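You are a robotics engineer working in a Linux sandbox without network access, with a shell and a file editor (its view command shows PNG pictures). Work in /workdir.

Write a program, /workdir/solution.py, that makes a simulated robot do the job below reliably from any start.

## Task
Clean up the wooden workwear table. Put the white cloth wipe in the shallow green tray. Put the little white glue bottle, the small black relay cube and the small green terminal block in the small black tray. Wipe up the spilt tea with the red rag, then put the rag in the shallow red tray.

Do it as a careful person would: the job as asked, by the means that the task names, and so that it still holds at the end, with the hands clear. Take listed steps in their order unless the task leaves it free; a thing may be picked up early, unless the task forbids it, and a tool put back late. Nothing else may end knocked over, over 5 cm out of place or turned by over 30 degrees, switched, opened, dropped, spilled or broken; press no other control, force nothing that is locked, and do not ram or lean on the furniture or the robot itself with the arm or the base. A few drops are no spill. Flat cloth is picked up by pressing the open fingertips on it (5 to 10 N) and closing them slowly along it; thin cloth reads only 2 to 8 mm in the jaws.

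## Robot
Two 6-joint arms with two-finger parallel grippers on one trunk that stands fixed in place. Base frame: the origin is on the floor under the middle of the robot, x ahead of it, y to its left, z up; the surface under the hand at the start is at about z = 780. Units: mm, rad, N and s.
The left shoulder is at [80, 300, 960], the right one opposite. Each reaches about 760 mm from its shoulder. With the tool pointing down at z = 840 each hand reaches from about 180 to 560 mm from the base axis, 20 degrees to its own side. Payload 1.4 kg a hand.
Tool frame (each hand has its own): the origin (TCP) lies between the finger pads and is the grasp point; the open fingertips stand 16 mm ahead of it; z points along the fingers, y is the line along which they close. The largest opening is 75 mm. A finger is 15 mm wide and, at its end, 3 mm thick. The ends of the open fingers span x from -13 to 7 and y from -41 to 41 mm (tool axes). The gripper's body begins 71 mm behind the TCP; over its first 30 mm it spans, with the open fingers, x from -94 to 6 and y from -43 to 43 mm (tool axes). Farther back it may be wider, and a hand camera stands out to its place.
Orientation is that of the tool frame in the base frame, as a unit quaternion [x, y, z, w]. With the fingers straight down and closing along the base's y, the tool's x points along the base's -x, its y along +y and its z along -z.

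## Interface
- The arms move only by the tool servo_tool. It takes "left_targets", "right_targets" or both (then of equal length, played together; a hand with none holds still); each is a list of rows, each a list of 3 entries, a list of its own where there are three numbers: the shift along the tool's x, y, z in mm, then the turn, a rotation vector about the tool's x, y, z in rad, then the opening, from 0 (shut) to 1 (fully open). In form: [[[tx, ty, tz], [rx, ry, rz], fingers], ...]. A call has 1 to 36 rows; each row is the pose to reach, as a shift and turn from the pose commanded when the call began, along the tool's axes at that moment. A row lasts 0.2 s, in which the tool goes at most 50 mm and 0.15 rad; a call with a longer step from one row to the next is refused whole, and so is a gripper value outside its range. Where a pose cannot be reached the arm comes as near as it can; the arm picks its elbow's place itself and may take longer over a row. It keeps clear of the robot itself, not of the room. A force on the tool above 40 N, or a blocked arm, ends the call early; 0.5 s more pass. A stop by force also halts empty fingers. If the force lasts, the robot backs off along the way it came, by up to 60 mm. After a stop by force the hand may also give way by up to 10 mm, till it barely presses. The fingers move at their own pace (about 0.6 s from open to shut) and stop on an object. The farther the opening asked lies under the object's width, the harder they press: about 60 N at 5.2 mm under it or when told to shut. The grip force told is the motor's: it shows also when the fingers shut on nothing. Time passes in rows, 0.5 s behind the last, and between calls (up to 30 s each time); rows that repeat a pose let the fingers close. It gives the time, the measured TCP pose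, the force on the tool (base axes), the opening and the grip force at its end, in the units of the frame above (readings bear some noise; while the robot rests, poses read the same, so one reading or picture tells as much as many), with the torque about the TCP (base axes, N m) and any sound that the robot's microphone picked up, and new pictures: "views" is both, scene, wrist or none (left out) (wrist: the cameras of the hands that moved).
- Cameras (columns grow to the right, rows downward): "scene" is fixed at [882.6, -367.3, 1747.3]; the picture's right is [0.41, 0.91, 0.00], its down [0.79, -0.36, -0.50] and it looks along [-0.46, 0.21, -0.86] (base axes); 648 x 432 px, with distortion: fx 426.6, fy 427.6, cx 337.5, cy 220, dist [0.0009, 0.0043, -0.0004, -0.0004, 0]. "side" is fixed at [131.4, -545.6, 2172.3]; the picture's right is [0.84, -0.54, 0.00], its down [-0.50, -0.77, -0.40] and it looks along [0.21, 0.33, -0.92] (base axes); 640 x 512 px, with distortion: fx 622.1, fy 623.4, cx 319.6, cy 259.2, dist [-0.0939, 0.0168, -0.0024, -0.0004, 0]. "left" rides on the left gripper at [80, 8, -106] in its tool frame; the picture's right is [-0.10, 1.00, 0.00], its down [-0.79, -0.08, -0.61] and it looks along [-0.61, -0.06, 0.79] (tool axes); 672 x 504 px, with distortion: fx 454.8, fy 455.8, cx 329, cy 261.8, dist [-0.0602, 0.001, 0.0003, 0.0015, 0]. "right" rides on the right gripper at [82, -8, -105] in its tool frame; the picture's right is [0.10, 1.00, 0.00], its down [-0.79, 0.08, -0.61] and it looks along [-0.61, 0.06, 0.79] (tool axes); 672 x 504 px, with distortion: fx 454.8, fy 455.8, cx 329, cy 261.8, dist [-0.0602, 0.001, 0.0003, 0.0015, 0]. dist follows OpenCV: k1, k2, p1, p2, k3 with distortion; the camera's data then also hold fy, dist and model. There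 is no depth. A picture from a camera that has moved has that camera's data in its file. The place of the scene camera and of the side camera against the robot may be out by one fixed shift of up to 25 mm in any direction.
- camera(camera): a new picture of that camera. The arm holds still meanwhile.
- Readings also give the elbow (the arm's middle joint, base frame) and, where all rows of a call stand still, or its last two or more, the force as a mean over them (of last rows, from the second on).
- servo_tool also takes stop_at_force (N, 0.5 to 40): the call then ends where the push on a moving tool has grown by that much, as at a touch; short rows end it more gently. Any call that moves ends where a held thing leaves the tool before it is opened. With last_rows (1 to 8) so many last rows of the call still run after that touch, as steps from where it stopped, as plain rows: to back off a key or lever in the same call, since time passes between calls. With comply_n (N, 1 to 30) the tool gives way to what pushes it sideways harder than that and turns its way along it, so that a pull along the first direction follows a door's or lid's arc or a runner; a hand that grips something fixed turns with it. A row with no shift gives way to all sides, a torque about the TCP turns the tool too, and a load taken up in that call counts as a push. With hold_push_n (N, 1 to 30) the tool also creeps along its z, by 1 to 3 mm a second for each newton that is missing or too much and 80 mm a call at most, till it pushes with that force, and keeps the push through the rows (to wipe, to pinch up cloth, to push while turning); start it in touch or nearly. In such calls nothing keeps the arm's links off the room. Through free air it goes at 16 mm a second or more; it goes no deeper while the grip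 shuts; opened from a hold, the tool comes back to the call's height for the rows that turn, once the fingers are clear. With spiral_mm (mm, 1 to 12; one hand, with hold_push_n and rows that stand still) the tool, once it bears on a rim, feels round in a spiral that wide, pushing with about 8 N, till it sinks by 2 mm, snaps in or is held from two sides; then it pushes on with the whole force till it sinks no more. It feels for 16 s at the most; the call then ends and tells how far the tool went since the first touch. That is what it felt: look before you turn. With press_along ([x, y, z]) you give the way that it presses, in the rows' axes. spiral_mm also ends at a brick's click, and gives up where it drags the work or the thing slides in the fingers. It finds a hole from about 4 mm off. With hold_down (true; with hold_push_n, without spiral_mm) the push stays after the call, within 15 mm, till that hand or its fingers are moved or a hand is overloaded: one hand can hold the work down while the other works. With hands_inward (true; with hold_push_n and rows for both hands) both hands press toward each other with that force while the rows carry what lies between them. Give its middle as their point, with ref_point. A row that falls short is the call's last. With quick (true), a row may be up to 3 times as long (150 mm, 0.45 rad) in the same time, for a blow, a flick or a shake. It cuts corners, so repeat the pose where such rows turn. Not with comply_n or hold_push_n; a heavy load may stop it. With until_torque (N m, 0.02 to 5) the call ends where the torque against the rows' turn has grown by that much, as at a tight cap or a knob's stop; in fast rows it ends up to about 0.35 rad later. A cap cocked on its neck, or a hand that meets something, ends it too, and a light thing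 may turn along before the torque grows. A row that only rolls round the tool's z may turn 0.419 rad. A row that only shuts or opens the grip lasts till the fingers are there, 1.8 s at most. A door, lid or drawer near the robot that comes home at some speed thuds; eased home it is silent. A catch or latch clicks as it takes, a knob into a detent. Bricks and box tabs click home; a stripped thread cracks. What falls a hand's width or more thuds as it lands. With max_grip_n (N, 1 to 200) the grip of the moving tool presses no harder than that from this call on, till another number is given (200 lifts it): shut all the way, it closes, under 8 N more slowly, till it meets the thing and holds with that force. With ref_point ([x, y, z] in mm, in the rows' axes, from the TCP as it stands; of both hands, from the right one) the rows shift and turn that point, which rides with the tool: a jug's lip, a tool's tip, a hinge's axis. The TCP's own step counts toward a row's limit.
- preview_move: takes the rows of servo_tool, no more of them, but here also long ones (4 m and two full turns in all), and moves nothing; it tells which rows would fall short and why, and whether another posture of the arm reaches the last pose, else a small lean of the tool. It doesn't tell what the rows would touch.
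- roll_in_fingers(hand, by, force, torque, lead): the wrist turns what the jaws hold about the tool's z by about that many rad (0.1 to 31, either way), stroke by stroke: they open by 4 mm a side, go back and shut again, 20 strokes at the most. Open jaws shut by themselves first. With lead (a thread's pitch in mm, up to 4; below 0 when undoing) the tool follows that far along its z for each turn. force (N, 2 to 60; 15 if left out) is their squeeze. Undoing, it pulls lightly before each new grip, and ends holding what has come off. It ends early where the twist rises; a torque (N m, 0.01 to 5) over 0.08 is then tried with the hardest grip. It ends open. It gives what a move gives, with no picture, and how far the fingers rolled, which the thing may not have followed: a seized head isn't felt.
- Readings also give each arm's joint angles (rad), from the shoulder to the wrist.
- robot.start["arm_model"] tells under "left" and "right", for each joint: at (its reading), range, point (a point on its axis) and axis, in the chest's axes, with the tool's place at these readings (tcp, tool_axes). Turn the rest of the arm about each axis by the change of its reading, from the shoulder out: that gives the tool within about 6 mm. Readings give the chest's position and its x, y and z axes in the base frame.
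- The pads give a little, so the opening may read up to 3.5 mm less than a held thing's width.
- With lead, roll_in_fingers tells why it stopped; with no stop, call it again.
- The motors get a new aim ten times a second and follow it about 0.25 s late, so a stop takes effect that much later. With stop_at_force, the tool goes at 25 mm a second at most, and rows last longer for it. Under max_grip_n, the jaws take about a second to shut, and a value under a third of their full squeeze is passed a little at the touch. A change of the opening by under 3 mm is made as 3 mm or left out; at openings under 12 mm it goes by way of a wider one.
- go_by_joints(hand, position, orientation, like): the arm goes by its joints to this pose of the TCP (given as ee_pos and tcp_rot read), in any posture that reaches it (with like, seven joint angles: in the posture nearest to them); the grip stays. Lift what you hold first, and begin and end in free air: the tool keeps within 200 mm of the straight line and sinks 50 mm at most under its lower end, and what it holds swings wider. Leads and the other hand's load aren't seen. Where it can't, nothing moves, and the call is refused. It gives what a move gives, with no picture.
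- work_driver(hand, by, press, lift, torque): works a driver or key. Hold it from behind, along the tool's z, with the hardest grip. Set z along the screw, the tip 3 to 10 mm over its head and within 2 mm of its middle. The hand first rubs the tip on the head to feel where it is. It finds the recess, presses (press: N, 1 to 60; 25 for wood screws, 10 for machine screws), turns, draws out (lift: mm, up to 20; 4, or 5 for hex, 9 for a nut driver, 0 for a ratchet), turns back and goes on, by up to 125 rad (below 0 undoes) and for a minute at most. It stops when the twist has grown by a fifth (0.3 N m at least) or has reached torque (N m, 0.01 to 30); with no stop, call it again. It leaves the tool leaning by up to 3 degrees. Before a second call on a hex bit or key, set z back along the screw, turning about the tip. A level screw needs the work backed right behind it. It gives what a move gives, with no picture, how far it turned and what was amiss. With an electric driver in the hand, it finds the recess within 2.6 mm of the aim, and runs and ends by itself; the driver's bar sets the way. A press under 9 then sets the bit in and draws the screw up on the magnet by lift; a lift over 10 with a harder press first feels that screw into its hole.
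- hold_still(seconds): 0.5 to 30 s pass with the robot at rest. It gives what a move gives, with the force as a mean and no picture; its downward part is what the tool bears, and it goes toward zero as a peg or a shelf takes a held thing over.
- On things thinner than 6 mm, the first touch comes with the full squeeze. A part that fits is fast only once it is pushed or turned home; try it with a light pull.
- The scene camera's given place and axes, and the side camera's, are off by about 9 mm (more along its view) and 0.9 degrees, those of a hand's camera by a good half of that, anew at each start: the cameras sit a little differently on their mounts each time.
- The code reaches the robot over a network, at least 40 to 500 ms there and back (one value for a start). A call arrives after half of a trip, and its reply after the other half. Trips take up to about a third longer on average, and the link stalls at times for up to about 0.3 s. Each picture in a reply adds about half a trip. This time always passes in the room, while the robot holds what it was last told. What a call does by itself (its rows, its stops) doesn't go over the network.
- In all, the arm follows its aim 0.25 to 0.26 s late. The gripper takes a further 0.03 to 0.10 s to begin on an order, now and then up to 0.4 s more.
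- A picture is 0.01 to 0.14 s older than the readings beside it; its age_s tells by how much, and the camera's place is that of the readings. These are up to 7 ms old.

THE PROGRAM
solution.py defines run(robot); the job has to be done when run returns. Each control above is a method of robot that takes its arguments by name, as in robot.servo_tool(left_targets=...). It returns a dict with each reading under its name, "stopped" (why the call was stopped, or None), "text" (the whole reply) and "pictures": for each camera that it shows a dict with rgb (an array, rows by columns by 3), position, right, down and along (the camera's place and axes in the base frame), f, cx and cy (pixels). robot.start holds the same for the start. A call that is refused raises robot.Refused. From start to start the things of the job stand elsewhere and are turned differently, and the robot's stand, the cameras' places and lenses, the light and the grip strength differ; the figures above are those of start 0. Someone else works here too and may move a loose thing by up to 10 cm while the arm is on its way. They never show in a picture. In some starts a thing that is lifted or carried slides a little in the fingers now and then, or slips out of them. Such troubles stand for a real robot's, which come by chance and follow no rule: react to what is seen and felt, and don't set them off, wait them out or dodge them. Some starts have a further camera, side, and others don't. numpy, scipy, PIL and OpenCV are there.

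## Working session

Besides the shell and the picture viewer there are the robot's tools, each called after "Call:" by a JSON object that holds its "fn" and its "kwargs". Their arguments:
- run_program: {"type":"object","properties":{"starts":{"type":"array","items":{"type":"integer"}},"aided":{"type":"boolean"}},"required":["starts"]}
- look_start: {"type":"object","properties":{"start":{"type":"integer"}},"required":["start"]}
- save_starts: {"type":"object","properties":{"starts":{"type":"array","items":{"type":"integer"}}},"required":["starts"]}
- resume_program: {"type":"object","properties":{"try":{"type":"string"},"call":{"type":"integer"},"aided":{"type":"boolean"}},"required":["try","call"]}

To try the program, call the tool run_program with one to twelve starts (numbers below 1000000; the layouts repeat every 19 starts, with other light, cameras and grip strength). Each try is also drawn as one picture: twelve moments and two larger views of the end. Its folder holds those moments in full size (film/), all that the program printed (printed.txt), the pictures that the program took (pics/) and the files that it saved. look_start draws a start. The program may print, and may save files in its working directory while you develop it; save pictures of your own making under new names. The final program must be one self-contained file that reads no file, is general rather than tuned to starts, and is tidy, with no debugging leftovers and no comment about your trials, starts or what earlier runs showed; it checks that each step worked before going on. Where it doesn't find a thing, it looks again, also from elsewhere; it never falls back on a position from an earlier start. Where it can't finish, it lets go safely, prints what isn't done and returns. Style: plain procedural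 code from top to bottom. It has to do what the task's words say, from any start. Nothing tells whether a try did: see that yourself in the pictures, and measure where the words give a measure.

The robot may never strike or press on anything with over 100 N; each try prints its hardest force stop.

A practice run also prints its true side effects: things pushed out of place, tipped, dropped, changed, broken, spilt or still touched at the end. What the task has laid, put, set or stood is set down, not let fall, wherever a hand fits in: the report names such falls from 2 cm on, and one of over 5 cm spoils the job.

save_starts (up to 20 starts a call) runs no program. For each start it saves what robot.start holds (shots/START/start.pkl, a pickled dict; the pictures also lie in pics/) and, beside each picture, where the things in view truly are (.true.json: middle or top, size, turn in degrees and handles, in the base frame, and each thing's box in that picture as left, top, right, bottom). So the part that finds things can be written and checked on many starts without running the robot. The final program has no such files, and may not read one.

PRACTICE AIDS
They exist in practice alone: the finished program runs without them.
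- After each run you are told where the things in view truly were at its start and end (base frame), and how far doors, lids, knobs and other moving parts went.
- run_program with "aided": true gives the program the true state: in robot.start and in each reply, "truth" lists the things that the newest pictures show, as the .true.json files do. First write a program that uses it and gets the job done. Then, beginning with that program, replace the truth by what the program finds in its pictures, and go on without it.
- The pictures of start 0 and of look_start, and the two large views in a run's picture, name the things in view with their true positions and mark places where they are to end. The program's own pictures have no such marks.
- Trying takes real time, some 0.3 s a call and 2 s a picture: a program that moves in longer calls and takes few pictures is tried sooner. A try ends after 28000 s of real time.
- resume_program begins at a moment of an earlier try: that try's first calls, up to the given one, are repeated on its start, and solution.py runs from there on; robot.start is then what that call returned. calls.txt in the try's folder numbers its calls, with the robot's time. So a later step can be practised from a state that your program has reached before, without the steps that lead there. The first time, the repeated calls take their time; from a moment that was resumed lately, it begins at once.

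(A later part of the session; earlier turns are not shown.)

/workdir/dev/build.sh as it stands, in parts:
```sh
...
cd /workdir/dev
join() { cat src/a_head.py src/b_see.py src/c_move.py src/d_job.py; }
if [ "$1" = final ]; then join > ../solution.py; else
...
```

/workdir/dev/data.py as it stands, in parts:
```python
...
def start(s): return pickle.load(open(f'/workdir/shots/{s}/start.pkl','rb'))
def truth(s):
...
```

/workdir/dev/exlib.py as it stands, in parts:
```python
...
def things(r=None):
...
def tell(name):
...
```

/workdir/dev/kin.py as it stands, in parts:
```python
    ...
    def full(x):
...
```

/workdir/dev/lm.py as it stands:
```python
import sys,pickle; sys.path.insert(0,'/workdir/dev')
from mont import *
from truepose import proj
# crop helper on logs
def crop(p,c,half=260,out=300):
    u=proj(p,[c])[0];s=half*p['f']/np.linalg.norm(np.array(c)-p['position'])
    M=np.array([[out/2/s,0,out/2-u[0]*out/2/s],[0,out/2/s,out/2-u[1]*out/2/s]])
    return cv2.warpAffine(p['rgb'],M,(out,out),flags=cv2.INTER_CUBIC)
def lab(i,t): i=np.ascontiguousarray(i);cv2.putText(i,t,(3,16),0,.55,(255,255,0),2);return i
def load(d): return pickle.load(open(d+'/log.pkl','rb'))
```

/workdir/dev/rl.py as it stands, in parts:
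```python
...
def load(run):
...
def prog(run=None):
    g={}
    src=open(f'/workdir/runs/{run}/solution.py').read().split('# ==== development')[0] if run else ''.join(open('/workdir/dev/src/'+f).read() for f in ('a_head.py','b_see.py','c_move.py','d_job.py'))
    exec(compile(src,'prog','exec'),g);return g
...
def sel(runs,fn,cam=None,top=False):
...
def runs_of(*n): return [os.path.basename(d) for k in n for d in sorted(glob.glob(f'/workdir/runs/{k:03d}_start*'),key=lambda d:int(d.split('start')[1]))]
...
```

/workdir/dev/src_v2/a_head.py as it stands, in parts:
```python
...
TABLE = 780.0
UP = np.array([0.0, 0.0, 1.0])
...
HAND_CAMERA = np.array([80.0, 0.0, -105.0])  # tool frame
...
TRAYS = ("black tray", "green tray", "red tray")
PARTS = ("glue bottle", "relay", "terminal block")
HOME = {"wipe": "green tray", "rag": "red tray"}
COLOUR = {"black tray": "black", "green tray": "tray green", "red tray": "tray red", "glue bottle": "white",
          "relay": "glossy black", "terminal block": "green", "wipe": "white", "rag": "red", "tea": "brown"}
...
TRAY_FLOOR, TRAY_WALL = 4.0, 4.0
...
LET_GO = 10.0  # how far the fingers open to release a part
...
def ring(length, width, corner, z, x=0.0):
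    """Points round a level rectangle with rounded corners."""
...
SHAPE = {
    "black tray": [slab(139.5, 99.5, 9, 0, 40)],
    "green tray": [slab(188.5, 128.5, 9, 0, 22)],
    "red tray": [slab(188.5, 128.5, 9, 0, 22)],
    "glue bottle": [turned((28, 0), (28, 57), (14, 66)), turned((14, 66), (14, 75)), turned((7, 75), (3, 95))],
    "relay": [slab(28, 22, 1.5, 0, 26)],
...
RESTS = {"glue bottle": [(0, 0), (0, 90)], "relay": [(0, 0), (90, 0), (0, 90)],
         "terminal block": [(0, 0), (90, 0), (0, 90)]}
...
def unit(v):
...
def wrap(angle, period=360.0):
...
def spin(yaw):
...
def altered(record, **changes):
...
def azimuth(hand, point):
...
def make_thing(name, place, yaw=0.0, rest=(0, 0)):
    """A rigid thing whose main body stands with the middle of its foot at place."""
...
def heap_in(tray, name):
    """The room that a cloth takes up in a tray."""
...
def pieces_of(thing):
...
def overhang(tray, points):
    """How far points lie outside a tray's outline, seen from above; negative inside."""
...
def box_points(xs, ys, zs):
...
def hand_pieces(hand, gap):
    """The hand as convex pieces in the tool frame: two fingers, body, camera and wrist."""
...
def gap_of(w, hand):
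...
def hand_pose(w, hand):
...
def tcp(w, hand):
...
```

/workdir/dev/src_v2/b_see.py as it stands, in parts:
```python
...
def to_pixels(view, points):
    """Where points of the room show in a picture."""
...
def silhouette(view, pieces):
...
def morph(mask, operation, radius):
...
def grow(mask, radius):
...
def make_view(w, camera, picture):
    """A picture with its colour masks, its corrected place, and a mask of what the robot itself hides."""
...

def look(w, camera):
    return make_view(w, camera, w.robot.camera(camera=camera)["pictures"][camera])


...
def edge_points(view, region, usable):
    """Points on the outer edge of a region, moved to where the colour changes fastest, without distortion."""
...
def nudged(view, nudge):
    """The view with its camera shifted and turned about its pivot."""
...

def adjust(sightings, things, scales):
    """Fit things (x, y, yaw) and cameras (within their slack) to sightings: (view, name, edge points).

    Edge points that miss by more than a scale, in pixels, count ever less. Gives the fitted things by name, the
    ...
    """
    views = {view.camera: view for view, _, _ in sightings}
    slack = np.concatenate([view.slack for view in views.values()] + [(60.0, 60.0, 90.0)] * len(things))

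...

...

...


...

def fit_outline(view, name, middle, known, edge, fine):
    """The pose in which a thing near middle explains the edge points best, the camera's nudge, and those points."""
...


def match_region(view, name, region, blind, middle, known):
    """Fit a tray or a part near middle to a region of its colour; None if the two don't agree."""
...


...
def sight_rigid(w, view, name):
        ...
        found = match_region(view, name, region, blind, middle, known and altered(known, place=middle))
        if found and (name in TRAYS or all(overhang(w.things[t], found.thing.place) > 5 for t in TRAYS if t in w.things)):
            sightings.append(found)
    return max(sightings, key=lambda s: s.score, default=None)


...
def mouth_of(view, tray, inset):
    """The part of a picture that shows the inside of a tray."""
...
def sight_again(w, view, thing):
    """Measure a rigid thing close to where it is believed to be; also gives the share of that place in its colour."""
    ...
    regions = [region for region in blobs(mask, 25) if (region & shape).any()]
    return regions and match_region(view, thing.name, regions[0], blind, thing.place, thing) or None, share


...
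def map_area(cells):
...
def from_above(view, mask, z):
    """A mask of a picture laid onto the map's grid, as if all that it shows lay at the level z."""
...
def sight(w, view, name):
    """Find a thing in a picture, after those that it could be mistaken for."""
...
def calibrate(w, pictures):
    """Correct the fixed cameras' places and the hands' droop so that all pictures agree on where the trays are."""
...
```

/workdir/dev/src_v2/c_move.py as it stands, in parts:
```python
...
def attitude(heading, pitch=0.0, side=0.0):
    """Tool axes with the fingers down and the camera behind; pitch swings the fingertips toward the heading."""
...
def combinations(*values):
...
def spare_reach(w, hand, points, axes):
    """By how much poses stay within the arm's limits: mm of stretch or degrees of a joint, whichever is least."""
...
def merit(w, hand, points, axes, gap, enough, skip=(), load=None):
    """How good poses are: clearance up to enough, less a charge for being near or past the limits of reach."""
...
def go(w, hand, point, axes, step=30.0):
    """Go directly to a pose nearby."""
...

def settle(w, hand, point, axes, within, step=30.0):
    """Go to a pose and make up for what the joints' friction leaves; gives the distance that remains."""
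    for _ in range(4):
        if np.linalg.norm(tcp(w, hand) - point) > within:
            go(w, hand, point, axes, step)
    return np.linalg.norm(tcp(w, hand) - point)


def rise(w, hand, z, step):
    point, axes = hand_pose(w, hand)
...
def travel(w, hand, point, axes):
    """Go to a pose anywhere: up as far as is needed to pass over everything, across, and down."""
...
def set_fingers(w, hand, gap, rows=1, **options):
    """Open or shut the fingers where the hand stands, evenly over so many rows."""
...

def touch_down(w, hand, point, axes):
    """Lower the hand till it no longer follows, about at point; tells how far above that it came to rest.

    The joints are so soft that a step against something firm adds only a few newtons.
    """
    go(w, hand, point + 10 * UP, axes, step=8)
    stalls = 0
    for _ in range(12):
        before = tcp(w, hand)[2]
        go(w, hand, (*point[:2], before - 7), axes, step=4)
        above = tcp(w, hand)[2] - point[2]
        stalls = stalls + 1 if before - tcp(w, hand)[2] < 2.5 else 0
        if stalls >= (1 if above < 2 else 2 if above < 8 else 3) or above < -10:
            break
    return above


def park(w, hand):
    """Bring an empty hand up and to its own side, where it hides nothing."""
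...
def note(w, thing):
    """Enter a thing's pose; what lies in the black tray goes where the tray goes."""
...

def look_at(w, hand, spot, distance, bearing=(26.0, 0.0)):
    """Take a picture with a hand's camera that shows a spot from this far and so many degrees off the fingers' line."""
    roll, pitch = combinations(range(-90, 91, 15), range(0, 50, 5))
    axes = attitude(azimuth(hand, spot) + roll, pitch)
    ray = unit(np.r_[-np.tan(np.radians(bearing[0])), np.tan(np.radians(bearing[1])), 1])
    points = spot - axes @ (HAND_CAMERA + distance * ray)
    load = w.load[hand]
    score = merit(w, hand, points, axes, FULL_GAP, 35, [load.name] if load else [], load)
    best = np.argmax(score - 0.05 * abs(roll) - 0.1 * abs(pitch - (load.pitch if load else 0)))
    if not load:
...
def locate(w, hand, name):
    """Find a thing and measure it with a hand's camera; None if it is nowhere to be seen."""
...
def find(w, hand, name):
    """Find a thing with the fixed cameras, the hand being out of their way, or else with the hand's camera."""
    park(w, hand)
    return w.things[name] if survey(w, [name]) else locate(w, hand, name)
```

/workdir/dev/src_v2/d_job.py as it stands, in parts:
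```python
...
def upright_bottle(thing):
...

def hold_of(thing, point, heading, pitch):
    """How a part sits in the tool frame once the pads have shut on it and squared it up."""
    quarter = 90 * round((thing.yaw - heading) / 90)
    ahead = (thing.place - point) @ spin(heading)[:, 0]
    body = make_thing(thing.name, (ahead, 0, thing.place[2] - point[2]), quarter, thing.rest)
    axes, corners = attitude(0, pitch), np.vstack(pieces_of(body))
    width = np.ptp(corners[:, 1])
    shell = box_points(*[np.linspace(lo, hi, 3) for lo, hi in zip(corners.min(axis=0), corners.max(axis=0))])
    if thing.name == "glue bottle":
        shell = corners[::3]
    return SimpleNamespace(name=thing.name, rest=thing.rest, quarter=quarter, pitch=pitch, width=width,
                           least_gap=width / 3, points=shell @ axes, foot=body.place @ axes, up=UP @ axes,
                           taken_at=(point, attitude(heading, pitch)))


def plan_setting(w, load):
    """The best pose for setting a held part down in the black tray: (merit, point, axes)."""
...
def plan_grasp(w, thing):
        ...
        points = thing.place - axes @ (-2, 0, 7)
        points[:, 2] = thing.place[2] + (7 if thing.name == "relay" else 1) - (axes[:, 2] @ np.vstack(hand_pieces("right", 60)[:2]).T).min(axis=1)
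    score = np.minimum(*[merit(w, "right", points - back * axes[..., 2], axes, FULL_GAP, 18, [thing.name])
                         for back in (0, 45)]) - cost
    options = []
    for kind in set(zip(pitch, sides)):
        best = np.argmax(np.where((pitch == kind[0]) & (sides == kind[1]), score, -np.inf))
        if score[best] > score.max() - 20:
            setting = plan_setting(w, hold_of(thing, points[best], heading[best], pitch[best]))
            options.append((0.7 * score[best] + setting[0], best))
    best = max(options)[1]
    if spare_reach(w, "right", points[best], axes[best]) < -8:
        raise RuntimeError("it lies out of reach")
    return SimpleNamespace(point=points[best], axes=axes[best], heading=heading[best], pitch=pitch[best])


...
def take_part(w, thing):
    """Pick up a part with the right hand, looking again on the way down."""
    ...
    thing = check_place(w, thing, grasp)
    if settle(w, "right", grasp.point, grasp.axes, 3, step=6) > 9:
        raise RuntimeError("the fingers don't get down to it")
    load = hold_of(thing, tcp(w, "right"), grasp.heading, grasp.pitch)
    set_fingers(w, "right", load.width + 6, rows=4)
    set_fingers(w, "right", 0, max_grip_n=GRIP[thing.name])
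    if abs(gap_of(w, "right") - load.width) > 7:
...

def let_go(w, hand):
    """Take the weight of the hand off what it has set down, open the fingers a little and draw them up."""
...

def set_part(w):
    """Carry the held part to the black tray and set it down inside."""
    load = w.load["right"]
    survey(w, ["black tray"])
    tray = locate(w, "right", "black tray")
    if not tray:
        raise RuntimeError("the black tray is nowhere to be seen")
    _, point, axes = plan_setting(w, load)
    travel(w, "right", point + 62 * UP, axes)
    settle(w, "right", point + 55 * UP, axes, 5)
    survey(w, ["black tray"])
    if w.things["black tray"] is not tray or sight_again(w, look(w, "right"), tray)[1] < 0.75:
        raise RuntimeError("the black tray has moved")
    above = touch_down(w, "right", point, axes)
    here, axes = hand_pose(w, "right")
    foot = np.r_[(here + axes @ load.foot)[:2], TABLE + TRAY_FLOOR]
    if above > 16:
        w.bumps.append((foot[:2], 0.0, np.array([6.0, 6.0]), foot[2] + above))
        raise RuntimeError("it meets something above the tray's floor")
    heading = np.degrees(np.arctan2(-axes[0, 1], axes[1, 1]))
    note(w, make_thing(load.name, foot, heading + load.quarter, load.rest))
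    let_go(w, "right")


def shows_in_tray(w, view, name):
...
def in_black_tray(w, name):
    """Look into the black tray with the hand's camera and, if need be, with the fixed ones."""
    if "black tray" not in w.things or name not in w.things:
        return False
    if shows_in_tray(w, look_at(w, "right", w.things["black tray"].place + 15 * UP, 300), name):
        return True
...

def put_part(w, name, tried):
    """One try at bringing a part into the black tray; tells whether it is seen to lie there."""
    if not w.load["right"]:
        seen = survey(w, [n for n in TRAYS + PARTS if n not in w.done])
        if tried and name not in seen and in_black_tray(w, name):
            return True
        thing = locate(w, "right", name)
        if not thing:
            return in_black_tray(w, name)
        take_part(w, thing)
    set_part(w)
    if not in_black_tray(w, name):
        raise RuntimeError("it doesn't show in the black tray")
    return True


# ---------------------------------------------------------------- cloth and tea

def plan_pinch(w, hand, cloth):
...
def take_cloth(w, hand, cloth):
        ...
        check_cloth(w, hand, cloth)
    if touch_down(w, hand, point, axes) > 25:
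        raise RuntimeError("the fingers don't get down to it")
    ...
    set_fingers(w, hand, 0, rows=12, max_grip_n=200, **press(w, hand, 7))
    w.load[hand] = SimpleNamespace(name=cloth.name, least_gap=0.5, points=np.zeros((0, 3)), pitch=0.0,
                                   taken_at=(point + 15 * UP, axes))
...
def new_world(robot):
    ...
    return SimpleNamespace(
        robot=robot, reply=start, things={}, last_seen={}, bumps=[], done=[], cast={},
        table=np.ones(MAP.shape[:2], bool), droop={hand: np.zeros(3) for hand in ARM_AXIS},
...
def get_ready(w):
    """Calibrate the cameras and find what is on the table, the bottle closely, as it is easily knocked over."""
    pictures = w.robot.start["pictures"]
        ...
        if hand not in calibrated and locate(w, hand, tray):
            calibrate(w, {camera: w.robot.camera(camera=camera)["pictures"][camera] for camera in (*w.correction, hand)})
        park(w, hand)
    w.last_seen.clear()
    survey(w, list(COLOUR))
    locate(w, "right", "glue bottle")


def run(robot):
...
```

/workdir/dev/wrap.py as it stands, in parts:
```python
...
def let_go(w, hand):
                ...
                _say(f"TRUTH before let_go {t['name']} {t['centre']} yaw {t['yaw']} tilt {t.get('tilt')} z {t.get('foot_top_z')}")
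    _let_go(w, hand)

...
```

```bash
cd /workdir/dev; cat > ed.py <<'E'
def edit(path, *pairs):
    p='/workdir/dev/src/'+path; s=open(p).read()
    for a,b in pairs:
        assert s.count(a)==1,(s.count(a),a)
        s=s.replace(a,b)
    open(p,'w').write(s)
def swap(path,name,new):
    """replace the top-level function name by new text"""
    import re
    p='/workdir/dev/src/'+path; s=open(p).read()
    m=re.search(r'^def '+name+r'\(.*?(?=\n\n\n|\n*\Z)',s,re.S|re.M); assert m,name
    s=s[:m.start()]+new.strip('\n')+s[m.end():]
    open(p,'w').write(s.replace('\n\n\n\n\n\n','\n\n\n'))
E
python3 - <<'E'
from ed import *
edit('b_see.py',
('''def adjust(sightings, things, scales):
    """Fit things (x, y, yaw) and cameras (within their slack) to sightings: (view, name, edge points).
''','''def adjust(sightings, things, scales, freedom=60.0):
    """Fit things (x, y, yaw, within their freedom) and cameras (within their slack) to (view, name, edge points).
'''),
("[(60.0, 60.0, 90.0)] * len(things))","[np.full(3 * len(things), freedom)])"),
)
swap('b_see.py','fit_outline','''
def best_guess(view, name, middle, known, edge, fine):
    """Of all the ways in which a thing may lie near middle, the one that explains the edge points best."""
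    guesses = [(known, -0.15)] if known else []
    for rest in RESTS.get(name, [(0, 0)]):
        yaws = range(0, 180, 30) if name != "glue bottle" else range(0, 360, 45) if any(rest) else [0]
        guesses += [(make_thing(name, middle, yaw, rest), 0.25 * any(rest)) for yaw in yaws]
    tries = []
    for guess, doubt in guesses:
        fitted, _, miss = adjust([(view, name, edge)], [guess], fine * np.array([12, 8, 5, 3, 2, 2]))
        tries.append((np.log1p((miss / fine) ** 2).mean() + doubt, fitted[name]))
    return min(tries, key=lambda t: t[0])[1]
''')
swap('b_see.py','match_region','''
def match_region(view, name, region, blind, middle, known, again=False):
    """Fit a tray or a part near middle to a region of its colour; None if the two don't agree.

    When measuring a known thing again, the fit starts from its pose alone and keeps what the picture doesn't tell.
    """
    beside_wood = grow(morph(view.masks["wood"], cv2.MORPH_OPEN, 1), 3)
    usable = ~grow(blind, 2) & (beside_wood if name in TRAYS and not again else True)
    edge = edge_points(view, region, usable)
    if edge is None:
        return None
    fine = max(0.7, 0.6 * view.lens[0, 0] / np.linalg.norm(middle - view.place))
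    if again:
        guess, scales, freedom = known, [16, 12, 8, 5, 3, 2, 2, 1, 1, 1], 8.0
    else:
        guess, scales, freedom = best_guess(view, name, middle, known, edge, fine), [2, 2, 1, 1, 1, 1], 60.0
    fitted, nudges, miss = adjust([(view, name, edge)], [guess], fine * np.array(scales), freedom)
    thing, nudge = fitted[name], nudges[view.camera]
    shape = silhouette(nudged(view, nudge), pieces_of(thing))
    corners = to_pixels(nudged(view, nudge), np.vstack(pieces_of(thing))).astype(np.float32)
    core = morph(shape, cv2.MORPH_ERODE, 1)
    matched = shape & ~core & usable & grow(region, 2 * fine + 1) & grow(~region & ~shape, 2 * fine + 1)
    shown = matched.sum() / cv2.arcLength(cv2.convexHull(corners), True) / 0.9
    solid = 1 - (core & view.masks["wood"] & ~blind).sum() / max((core & ~blind).sum(), 1)
    inside = (region & grow(shape, 2 * fine)).sum() / region.sum()
    on_wood = middle[2] > TABLE or (matched & beside_wood).sum() > 0.15 * matched.sum()
    if on_wood and shown > (0.4 if name in PARTS else 0.07 if again else 0.25) and solid > 0.65 and inside > 0.75:
        return SimpleNamespace(thing=thing, nudge=nudge, edge=edge[abs(miss) < 3 * fine], area=grow(shape, 2 * fine),
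                               score=shown * solid * inside)
    return None
''')
edit('b_see.py',
('''    return regions and match_region(view, thing.name, regions[0], blind, thing.place, thing) or None, share''',
'''    found = match_region(view, thing.name, regions[0], blind, thing.place, thing, again=True) if regions else None
    return found, share'''),
('''        if found and (name in TRAYS or all(overhang(w.things[t], found.thing.place) > 5 for t in TRAYS if t in w.things)):
''','''        trays = [w.things[tray] for tray in TRAYS if tray in w.things and name in PARTS]
        if found and all(overhang(tray, found.thing.place) > 5 for tray in trays):
'''))
E
python3 t11.py 8
```

```text
start0 183 glue  was [ 7. -6.] now (array([7., 1.]), -1, np.float64(0.26), array([-6., -2.,  1.])) 0.88
start0 212 relay was [ 1. -0.] now (array([1., 3.]), 0, np.float64(0.21), array([-0., -1.,  1.])) 0.97
start0 244 termi was [ 2. -0.] now (array([2., 2.]), 0, np.float64(0.4), array([ 0., -2.,  2.])) 0.86
start1 188 glue  was [-3.  4.] now (array([4., 6.]), 1, np.float64(0.17), array([-1.,  0.,  0.])) 0.93
start1 219 relay was [-5.  8.] now (array([2., 1.]), 0, np.float64(0.48), array([-2., -0.,  1.])) 0.89
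start1 254 termi was [-5.  8.] now (array([4., 0.]), 1, np.float64(0.7), array([-1.,  0., -1.])) 0.77
start1 267 termi was [-3. 10.] now (array([4., 1.]), 1, np.float64(0.79), array([-0., -0., -0.])) 0.8
start1 281 termi was [-1.  9.] now (array([5., 5.]), 0, np.float64(0.41), array([ 0.,  0., -1.])) 0.87
start2 309 relay was [2. 3.] now (array([ 4., -3.]), 2, np.float64(0.12), array([-2.,  0., -1.])) 1.0
start2 343 termi was [2. 2.] now (array([1., 3.]), 0, np.float64(0.33), array([-2.,  1.,  2.])) 0.97
start3 59 glue  was [-0.  3.] now (array([6., 1.]), 0, np.float64(0.11), array([1., 2., 1.])) 0.76
start3 90 relay was [5. 3.] now (array([ 1., -2.]), 0, np.float64(0.33), array([1., 0., 0.])) 0.83
start3 129 termi was [6. 2.] now (array([ 4., -2.]), 0, np.float64(0.43), array([-0.,  1.,  0.])) 0.83
start3 142 termi was [6. 2.] now (array([ 3., -2.]), 0, np.float64(0.33), array([-0.,  1.,  1.])) 0.83
start3 155 termi was [7. 3.] now (array([ 3., -0.]), 0, np.float64(0.43), array([-0.,  2.,  1.])) 0.82
start3 168 termi was [7. 0.] now (array([ 7., -1.]), -1, np.float64(0.29), array([1., 1., 0.])) 0.82
start5 70 glue  was [2. 2.] now (array([4., 1.]), -1, np.float64(0.18), array([-5.,  0.,  1.])) 0.9
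start5 108 relay was [3. 1.] now (array([2., 6.]), -1, np.float64(0.33), array([-1.,  1.,  2.])) 0.86
start5 140 termi was [4. 2.] now (array([2., 4.]), -1, np.float64(0.45), array([-1.,  0.,  1.])) 0.85
start6 301 relay was [-2.  0.] now (array([ 5., -7.]), 2, np.float64(0.21), array([2., 2., 0.])) 0.96
start6 331 termi was [-0.  2.] now (array([-2., -4.]), 1, np.float64(0.19), array([-1.,  2.,  1.])) 0.93
start7 50 glue  was [6. 1.] now (array([7., 1.]), 0, np.float64(0.44), array([ 5., -1.,  1.])) 0.92
start7 83 relay was [ 0. -0.] now (array([3., 2.]), -2, np.float64(0.44), array([2., 0., 1.])) 0.91
start7 119 termi was [ 4. -1.] now (array([1., 2.]), 0, np.float64(0.68), array([-1., -1.,  0.])) 0.88
start8 314 relay was [3. 0.] now (array([3., 3.]), 0, np.float64(0.17), array([3., 1., 1.])) 0.93
start8 347 termi was [-0.  0.] now (array([0., 3.]), 0, np.float64(0.42), array([1., 1., 1.])) 0.91
```

View /workdir/dev/m.png

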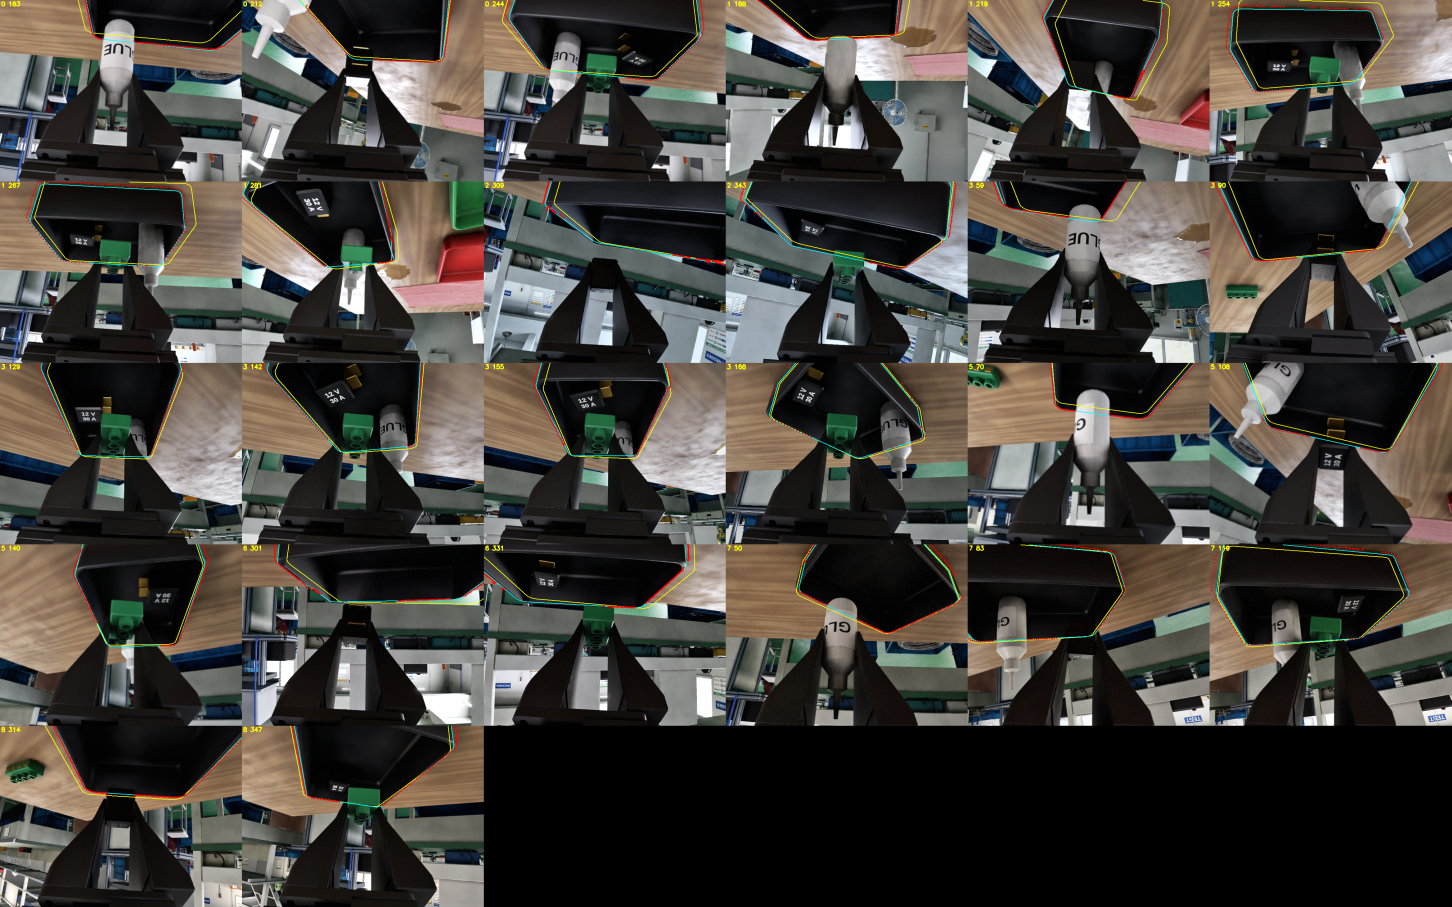

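```bash
cd /workdir/dev; cat > t13.py <<'E'
# sight_again under wrong beliefs
import rl,sys,numpy as np,cv2,collections
cv2.setNumThreads(1)
np.set_printoptions(precision=0,suppress=True,linewidth=200)
g=rl.prog();globals().update({k:v for k,v in g.items() if not k.startswith('__')})
NAME={'black tray':'black parts tray','glue bottle':'glue bottle','relay':'relay','terminal block':'four-way terminal block'}
def one(st):
    run,i,cam,pic,w,T,stack=st;v=make_view(w,cam,pic);rng=np.random.default_rng(i)
    n='black tray' if w.load['right'] else min((p for p in PARTS if p in w.things and p not in w.done),key=lambda p:np.linalg.norm(w.things[p].place-tcp(w,'right')))
    th=w.things[n];f0,sh=sight_again(w,v,th);t=T.get(NAME[n]);out=[]
    if not t: return n,None,[]
    base=(run[4:],i,f0 and (f0.thing.place-t['centre'])[:2],f0 and round(wrap(f0.thing.yaw-t['yaw'],180)),round(sh,2))
    if f0:
        for d in (12,20,30,50):
            for a in rng.uniform(0,360,2):
                b=altered(f0.thing,place=f0.thing.place+spin(a)@(d,0,0),yaw=f0.thing.yaw+rng.normal()*4);f,sh=sight_again(w,v,b)
                if f and np.linalg.norm(f.thing.place-b.place)<22: out.append((d,'ok' if np.linalg.norm(f.thing.place-f0.thing.place)<7 else 'WRONG'))
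                else: out.append((d,'PASS' if not f and sh>.7 else 'raise'))
    return n,base,out
R=rl.runs_of(*map(int,sys.argv[1:]));S=list(rl.sel(R,'check_place','right',top=True))+list(rl.sel(R,'set_part','right',top=True))
import multiprocessing as mp
res=mp.Pool(2).map(one,S)
for n in NAME:
    B=[b for m,b,o in res if m==n and b];E=np.array([np.r_[b[2],b[3]] for b in B if b[2] is not None])
    print(n,len(B),'mean',E.mean(0),'sd',E.std(0),'max',abs(E).max(0),'none',[(b[0],b[1],float(b[4])) for b in B if b[2] is None])
    print('   ',sorted(collections.Counter(x for m,b,o in res if m==n for x in o).items()))
E
timeout 570 python3 t13.py 8
```

```text
black tray 26 mean [3. 1. 0.] sd [2. 3. 1.] max [7. 7. 2.] none []
    [((12, 'ok'), 52), ((20, 'PASS'), 2), ((20, 'WRONG'), 7), ((20, 'ok'), 42), ((20, 'raise'), 1), ((30, 'PASS'), 3), ((30, 'WRONG'), 22), ((30, 'raise'), 27), ((50, 'PASS'), 7), ((50, 'WRONG'), 14), ((50, 'raise'), 31)]
glue bottle 18 mean [-1. -1.  4.] sd [ 2.  2. 57.] max [ 5.  5. 89.] none [('start2', 39, 0.7)]
    [((12, 'ok'), 34), ((20, 'PASS'), 1), ((20, 'ok'), 22), ((20, 'raise'), 11), ((30, 'raise'), 34), ((50, 'PASS'), 2), ((50, 'WRONG'), 1), ((50, 'raise'), 31)]
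relay 16 mean [-1. -1. -1.] sd [2. 4. 1.] max [ 6. 10.  3.] none [('start6', 259, 0.96), ('start6', 262, 0.94)]
    [((12, 'ok'), 28), ((20, 'ok'), 27), ((20, 'raise'), 1), ((30, 'WRONG'), 2), ((30, 'raise'), 26), ((50, 'raise'), 28)]
terminal block 17 mean [ 2. -1. -0.] sd [2. 3. 1.] max [5. 4. 1.] none [('start3', 105, 0.0)]
    [((12, 'ok'), 32), ((20, 'ok'), 32), ((30, 'WRONG'), 3), ((30, 'raise'), 29), ((50, 'WRONG'), 1), ((50, 'raise'), 31)]
```

```bash
cd /workdir/dev; cat > t14.py <<'E'
import rl,sys,numpy as np,cv2
cv2.setNumThreads(1)
np.set_printoptions(precision=2,suppress=True,linewidth=200)
src=''.join(open('/workdir/dev/src/'+f).read() for f in ('a_head.py','b_see.py','c_move.py','d_job.py')).replace("score=shown * solid * inside","score=shown * solid * inside,q=(shown,solid,inside,(abs(miss)<3*fine).mean(),np.linalg.norm(nudge/view.slack))")
exec(src)
def one(st):
    run,i,cam,pic,w,T,stack=st;v=make_view(w,cam,pic);rng=np.random.default_rng(i);f0,sh=sight_again(w,v,w.things['black tray']);out=[(0,*f0.q,sh)]
    for d in (12,20,30,50):
        for a in rng.uniform(0,360,2):
            b=altered(f0.thing,place=f0.thing.place+spin(a)@(d,0,0),yaw=f0.thing.yaw+rng.normal()*4);f,sh=sight_again(w,v,b)
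            if f and np.linalg.norm(f.thing.place-b.place)<22: out.append((1 if np.linalg.norm(f.thing.place-f0.thing.place)<7 else 2,*f.q,sh))
    return out
import multiprocessing as mp
A=np.array(sum(mp.Pool(2).map(one,list(rl.sel(rl.runs_of(8),'set_part','right',top=True))),[]))
print('shown solid inside inl nudge share')
for k in range(3): print(k,(A[:,0]==k).sum());print(np.percentile(A[A[:,0]==k,1:],[0,10,50,90,100],axis=0))
good=(A[:,2]>.95)&(A[:,3]>.95)&(A[:,5]<3);print([(good&(A[:,0]==k)).sum() for k in range(3)])
E
python3 t14.py
```

```text
shown solid inside inl nudge share
0 26
[[0.11 0.98 0.94 0.28 0.31 0.76]
 [0.17 0.99 0.97 0.55 0.39 0.81]
 [0.34 0.99 1.   0.71 0.7  0.88]
 [0.58 1.   1.   0.88 1.33 0.97]
 [0.81 1.   1.   0.92 1.76 1.  ]]
1 94
[[0.11 0.98 0.94 0.28 0.32 0.62]
 [0.16 0.98 0.96 0.53 0.43 0.72]
 [0.34 0.99 0.99 0.71 0.8  0.84]
 [0.63 1.   1.   0.89 1.4  0.95]
 [0.81 1.   1.   0.92 2.03 0.99]]
2 43
[[0.09 0.72 0.8  0.12 0.25 0.56]
 [0.11 0.88 0.87 0.19 0.55 0.64]
 [0.19 0.98 0.96 0.45 1.21 0.77]
 [0.33 1.   1.   0.71 2.35 0.94]
 [0.43 1.   1.   0.86 3.85 0.99]]
[np.int64(25), np.int64(90), np.int64(20)]
```

```bash
cd /workdir/dev; python3 - <<'E'
from ed import *
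swap('c_move.py','settle','''
def settle(w, hand, point, axes, within, step=30.0):
    """Go to a pose and make up for what the joints' friction leaves; gives the miss, in which height counts half."""
    for tries_left in range(4, -1, -1):
        miss = np.linalg.norm((tcp(w, hand) - point) * (1, 1, 0.5))
        if miss <= within or not tries_left:
            return miss
        go(w, hand, point, axes, step)
''')
swap('c_move.py','touch_down','''
def touch_down(w, hand, point, axes):
    """Lower the hand till it no longer follows, about at point.

    Gives how far above point it came to rest, and how far the command has gone beyond that. The joints are so soft
    that a step against something firm adds only a few newtons.
    """
    go(w, hand, point + 10 * UP, axes, step=8)
    stalls = 0
    for steps in range(1, 13):
        before, axes = hand_pose(w, hand)
        go(w, hand, before - 7 * UP, axes, step=4)
        above = tcp(w, hand)[2] - point[2]
        stalls = stalls + 1 if before[2] - tcp(w, hand)[2] < 2.5 else 0
        if stalls >= (1 if above < 2 else 2 if above < 8 else 3) or above < -10:
            break
    return above, above - 10 + 7 * steps
''')
swap('c_move.py','survey','''
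def survey(w, names, pictures=None, doubt=15.0):
    """Look with the fixed cameras and give the names seen.

    A rigid thing's entry changes only if it shows farther from it than doubt, or more still where it shows poorly.
    """
    seen = set()
    for camera in w.correction:
        if seen >= set(names):
            break
        view = make_view(w, camera, pictures[camera]) if pictures else look(w, camera)
        for name in [n for n in names if n not in seen]:
            found, entry = sight(w, view, name), w.things.get(name)
            if not found or found.score < (0.33 if name in SHAPE else 0.6):
                continue
            seen.add(name)
            if not entry or name not in SHAPE or np.linalg.norm(found.thing.place - entry.place) > doubt / found.score:
                note(w, found.thing)
    return seen
''')
edit('c_move.py',
('''def look_at(w, hand, spot, distance, bearing=(26.0, 0.0)):
    """Take a picture with a hand's camera that shows a spot from this far and so many degrees off the fingers' line."""
''','''def look_at(w, hand, spot, distance):
    """Take a picture with a hand's camera that shows a spot from this far, and beside the load if there is one."""
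    load = w.load[hand]
'''),
('''    ray = unit(np.r_[-np.tan(np.radians(bearing[0])), np.tan(np.radians(bearing[1])), 1])
    points = spot - axes @ (HAND_CAMERA + distance * ray)
    load = w.load[hand]
''','''    points = spot - axes @ (HAND_CAMERA + distance * unit(np.array([-0.49, 0.45 if load else 0.0, 1.0])))
'''),
("0.1 * abs(pitch - (load.pitch if load else 0)))","0.1 * pitch)"),
("return w.things[name] if survey(w, [name]) else","return w.things[name] if survey(w, [name], doubt=0) else"),
)
swap('d_job.py','hold_of','''
def hold_of(thing, point, heading, pitch):
    """How a part sits in the tool frame once the pads have shut on it and squared it up; its shell has a margin."""
    quarter = 90 * round((thing.yaw - heading) / 90)
    ahead = (thing.place - point) @ spin(heading)[:, 0]
    body = make_thing(thing.name, (ahead, 0, thing.place[2] - point[2]), quarter, thing.rest)
    axes, corners = attitude(0, pitch), np.vstack(pieces_of(body))
    width = np.ptp(corners[:, 1])
    shell = box_points(*[np.linspace(lo, hi, 3) for lo, hi in zip(corners.min(axis=0), corners.max(axis=0))])
    if thing.name == "glue bottle":
        shell = corners[::3]
    shell = shell + 4 * unit((shell - body.place) * (1, 1, 0) + 1e-9)
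    return SimpleNamespace(name=thing.name, rest=thing.rest, quarter=quarter, width=width, least_gap=width / 3,
                           points=shell @ axes, foot=body.place @ axes, up=UP @ axes,
                           taken_at=(point, attitude(heading, pitch)))
''')
swap('d_job.py','plan_setting','''
def plan_setting(w, load, keep_free=None):
    """The best way to set a held part down in the black tray, away from a spot that is to be kept free."""
    tray = w.things["black tray"]
    upright = upright_bottle(load)
    roll, pitch, side = combinations(range(-75, 76, 15), range(0, 56, 5), (0,) if upright else (-15, 0, 15))
    axes = attitude(azimuth("right", tray.place) + roll, pitch, side)
    tilt = np.degrees(np.arccos(np.clip((axes @ load.up)[:, 2], -1, 1)))
    axes, tilt, pitch = (a[tilt < (3 if upright else 19)] for a in (axes, tilt, pitch))
    shell = np.vstack(hand_pieces("right", load.width)[:2] + [load.points])
    offsets = np.c_[-(axes @ load.foot)[:, :2], TRAY_FLOOR - (axes[:, 2] @ shell.T).min(axis=1)]
    slots = tray.place + box_points(np.linspace(-44, 44, 17), np.linspace(-24, 24, 9), (0,)) @ spin(tray.yaw).T
    points = (slots[:, None] + offsets).reshape(-1, 3)
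    axes, slots = np.tile(axes, (len(slots), 1, 1)), np.repeat(slots, len(offsets), axis=0)
    score = merit(w, "right", points, axes, load.width + LET_GO, 14 if keep_free is None else 7, [load.name], load)
    score += np.minimum(spare_reach(w, "right", points + 55 * UP, axes) + 12, 0)
    score -= np.resize(0.12 * tilt + 0.04 * pitch, len(score))
    if keep_free is not None:
        score += 0.11 * np.linalg.norm(slots - keep_free, axis=1)
    if upright:  # it stands in the way of the hand, so it goes to the far side
        score += 0.15 * (slots - tray.place) @ spin(azimuth("right", tray.place))[:, 0]
    best = score.argmax()
    return SimpleNamespace(point=points[best], axes=axes[best], slot=slots[best], score=score[best])


def spot_for_block(w, name):
    """Where in the black tray the terminal block will fit best, as long as another part is at hand before it."""
    if name == "terminal block":
        return None
    return plan_setting(w, hold_of(make_thing("terminal block", (3, 0, -18)), np.zeros(3), 0, 30)).slot
''')
edit('d_job.py',
('''        points[:, 2] = thing.place[2] + (7 if thing.name == "relay" else 1) - (axes[:, 2] @ np.vstack(hand_pieces("right", 60)[:2]).T).min(axis=1)
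''','''        lowest = (axes[:, 2] @ np.vstack(hand_pieces("right", 60)[:2]).T).min(axis=1)
        points[:, 2] = thing.place[2] + (7 if thing.name == "relay" else 2) - lowest
'''),
('''    options = []
    for kind''','''    options, keep_free = [], spot_for_block(w, thing.name)
    for kind'''),
('''            setting = plan_setting(w, hold_of(thing, points[best], heading[best], pitch[best]))
            options.append((0.7 * score[best] + setting[0], best))
    best = max(options)[1]
''','''            load = hold_of(thing, points[best], heading[best], pitch[best])
            options.append((0.7 * score[best] + plan_setting(w, load, keep_free).score, best, load.width))
    _, best, width = max(options)
'''),
("heading=heading[best], pitch=pitch[best])\n","heading=heading[best], pitch=pitch[best], width=width)\n"),
('''    load = hold_of(thing, tcp(w, "right"), grasp.heading, grasp.pitch)
    set_fingers(w, "right", load.width + 6, rows=4)
''','''    set_fingers(w, "right", grasp.width + 6, rows=4)
    load = hold_of(thing, tcp(w, "right"), grasp.heading, grasp.pitch)
'''),
("grasp.axes, 3, step=6) > 9:","grasp.axes, 3, step=6) > 6:"),
("    if touch_down(w, hand, point, axes) > 25:","    if touch_down(w, hand, point, axes)[0] > 25:"),
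("points=np.zeros((0, 3)), pitch=0.0,","points=np.zeros((0, 3)),"),
('''    touch_down(w, hand, point, axes)
    let_go(w, hand)
''','''    let_go(w, hand, touch_down(w, hand, point, axes)[1])
'''),
("things={}, last_seen={}, bumps","things={}, bumps"),
('''    w.last_seen.clear()
    survey(w, list(COLOUR))
    locate(w, "right", "glue bottle")
''','''    survey(w, list(COLOUR))
    locate(w, "right", "glue bottle")
    locate(w, "right", "black tray")
'''),
('''    """Calibrate the cameras and find what is on the table, the bottle closely, as it is easily knocked over."""''',
'''    """Calibrate the cameras and find what is on the table; the bottle and the black tray are measured closely."""'''),
('''            calibrate(w, {camera: w.robot.camera(camera=camera)["pictures"][camera] for camera in (*w.correction, hand)})
''','''            calibrate(w, {camera: picture_of(w, camera) for camera in (*w.correction, hand)})
'''),
)
edit('b_see.py',('''def look(w, camera):
    return make_view(w, camera, w.robot.camera(camera=camera)["pictures"][camera])
''','''def picture_of(w, camera):
    return w.robot.camera(camera=camera)["pictures"][camera]


def look(w, camera):
    return make_view(w, camera, picture_of(w, camera))
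'''))
swap('d_job.py','check_place','''
def check_place(w, thing, goal):
    """Look at a thing from the hand again and shift the hand's goal with it; raises if it is no longer there."""
    found, share = sight_again(w, look(w, "right"), thing)
    if not found and share > (0.55 if thing.name in PARTS else 0.75):
        return thing
    if (not found or np.linalg.norm(found.thing.place - thing.place) > 22
            or (not upright_bottle(thing) and abs(found.thing.yaw - thing.yaw) > 15)):
        raise RuntimeError(f"the {thing.name} is not where it was seen")
    note(w, found.thing)
    w.sag["right"] = np.clip(w.sag["right"] - found.nudge[2], -8, 12)
    turn = spin(found.thing.yaw - thing.yaw) if thing.name in TRAYS else np.eye(3)
    goal.point = found.thing.place + turn @ (goal.point - thing.place)
    return found.thing
''')
swap('d_job.py','let_go','''
def let_go(w, hand, beyond):
    """Stop pressing on what has been set down, open the fingers a little and draw them up."""
    here, axes = hand_pose(w, hand)
    go(w, hand, here + (beyond + 3) * UP, axes)
    set_fingers(w, hand, gap_of(w, hand) + LET_GO, rows=4)
    rise(w, hand, here[2] + 75, step=10)
''')
swap('d_job.py','set_part','''
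def set_part(w):
    """Carry the held part to the black tray and set it down inside."""
    load = w.load["right"]
    survey(w, ["black tray"])
    tray = w.things["black tray"]
    goal = plan_setting(w, load, spot_for_block(w, load.name))
    travel(w, "right", goal.point + 66 * UP, goal.axes)
    settle(w, "right", goal.point + 56 * UP, goal.axes, 4)
    survey(w, ["black tray"])
    if w.things["black tray"] is not tray:
        raise RuntimeError("the black tray has moved")
    check_place(w, tray, goal)
    settle(w, "right", goal.point + 47 * UP, goal.axes, 2.5, step=8)
    above, beyond = touch_down(w, "right", goal.point, goal.axes)
    here, axes = hand_pose(w, "right")
    foot = np.r_[(here + axes @ load.foot)[:2], TABLE + TRAY_FLOOR]
    if above > (25 if upright_bottle(load) else 16):
        w.bumps.append((foot[:2], 0.0, np.array([6.0, 6.0]), foot[2] + above))
        raise RuntimeError("it meets something above the tray's floor")
    heading = np.degrees(np.arctan2(-axes[0, 1], axes[1, 1]))
    note(w, make_thing(load.name, foot, heading + load.quarter, load.rest))
    let_go(w, "right", beyond)
''')
swap('d_job.py','put_part','''
def put_part(w, name, tried):
    """One try at bringing a part into the black tray; tells whether it is seen to lie there."""
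    if ("black tray" not in w.things or w.load["right"]) and not find(w, "right", "black tray"):
        return False
    if not w.load["right"]:
        seen = survey(w, [n for n in TRAYS + PARTS if n not in w.done])
        if tried and name not in seen and in_black_tray(w, name):
            return True
        thing = locate(w, "right", name)
        if not thing:
            return in_black_tray(w, name)
        take_part(w, thing)
    set_part(w)
    if not in_black_tray(w, name):
        raise RuntimeError("it doesn't show in the black tray")
    return True
''')
edit('d_job.py',('''    if "black tray" not in w.things or name not in w.things:
        return False
    if shows_in_tray(''','''    if shows_in_tray('''))
E
sed -i 's/^def let_go(w, hand):/def let_go(w, hand, beyond):/; s/    _let_go(w, hand)/    _let_go(w, hand, beyond)/' wrap.py
cat > t15.py <<'E'
# area that looks like the cloth in an empty tray (fixed cameras, 59 starts)
from t1 import *
cv2.setNumThreads(1)
def one(s):
    d=start(s);T=truth(s);w=new_world(SimpleNamespace(start=d));P=d['pictures'];calibrate(w,P);o=[]
    for c in w.correction:
        v=make_view(w,c,P[c])
        for name in HOME:
            f=sight(w,v,HOME[name]);tray=f.thing if f else w.things[HOME[name]];vv=nudged(v,f.nudge) if f else v
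            room=grow(silhouette(vv,pieces_of(tray)+pieces_of(heap_in(tray,name))),3);col=v.masks[COLOUR[name]]&~v.hidden&~v.masks['tray red']
            o.append(map_area(from_above(vv,morph(col&mouth_of(vv,tray,0),cv2.MORPH_OPEN,2),TABLE+20)))
    return o
import multiprocessing as mp
R=np.array(mp.Pool(2).map(one,range(59)));print(np.sort(R,axis=0)[-10:].T,R.argmax(0))
E
timeout 500 python3 t15.py
```

```text
[[    0.     0.     0.     0.     0.     0.     0.     0.     0.     0.]
 [ 3988.  4044.  5476.  5860.  6148.  6484.  8432. 10768. 11024. 12008.]
 [    0.     0.     0.     0.     0.     0.     0.     0.     0.     0.]
 [    0.     0.     0.    92.   144.   212.   436.   716.  1020.  4404.]] [ 0  5  0 24]
```

```bash
cd /workdir/dev; cat > t15.py <<'E'
# area that looks like the rag in an empty / filled tray (fixed cameras)
from t1 import *
import rl
cv2.setNumThreads(1)
def area(w,v):
    f=sight(w,v,'red tray');tray=f.thing if f else w.things['red tray'];vv=nudged(v,f.nudge) if f else v
    col=v.masks['red']&~v.hidden&~v.masks['tray red']
    floor=silhouette(vv,[ring(*tray.size[:2]-45,5,12)@spin(tray.yaw).T+tray.place])
    g=np.log(v.rgb.astype(np.float32)[...,0]+8);c=abs(cv2.GaussianBlur(g,(0,0),1)-cv2.GaussianBlur(g,(0,0),2.5))
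    return [map_area(from_above(vv,col&floor&(c>t),TABLE+20)) for t in (0,.03,.05,.07)]+[f.score*100 if f else 0, np.linalg.norm(tray.place-w.things['red tray'].place)]
def one(s):
    d=start(s);w=new_world(SimpleNamespace(start=d));P=d['pictures'];calibrate(w,P)
    return [area(w,make_view(w,c,P[c])) for c in w.correction]
def two(st):
    run,i,cam,pic,w,T,stack=st;return area(w,make_view(w,cam,pic))
import multiprocessing as mp
R=np.array(sum(mp.Pool(2).map(one,range(59)),[]));print(np.sort(R,axis=0)[-6:,:4].T)
R=np.array(mp.Pool(2).map(two,[s for s in rl.sel(rl.runs_of(8),'cloth_at_tray',top=True) if 'tea' in s[4].done]));print(len(R));print(np.sort(R,axis=0)[[0,1,2,3,4,5,-2,-1]].T)
E
timeout 500 python3 t15.py
```

```text
[[4076. 4888. 6172. 8656. 9188. 9592.]
 [  28.   28.   28.   40.   68.  208.]
 [   0.    0.    0.    0.   28.   40.]
 [   0.    0.    0.    0.   24.   32.]]
76
[[1444.  1532.  1716.  1816.  1848.  1856.  6252.  7384. ]
 [1224.  1316.  1588.  1640.  1652.  1680.  4440.  4788. ]
 [1052.  1136.  1260.  1356.  1476.  1488.  3664.  3792. ]
 [ 928.   980.  1024.  1024.  1164.  1208.  2960.  3092. ]
 [  54.6   54.6   55.    55.9   58.6   61.3  103.8  104.3]
 [   0.3    0.3    0.5    0.6    0.8    0.8   17.6   17.7]]
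```

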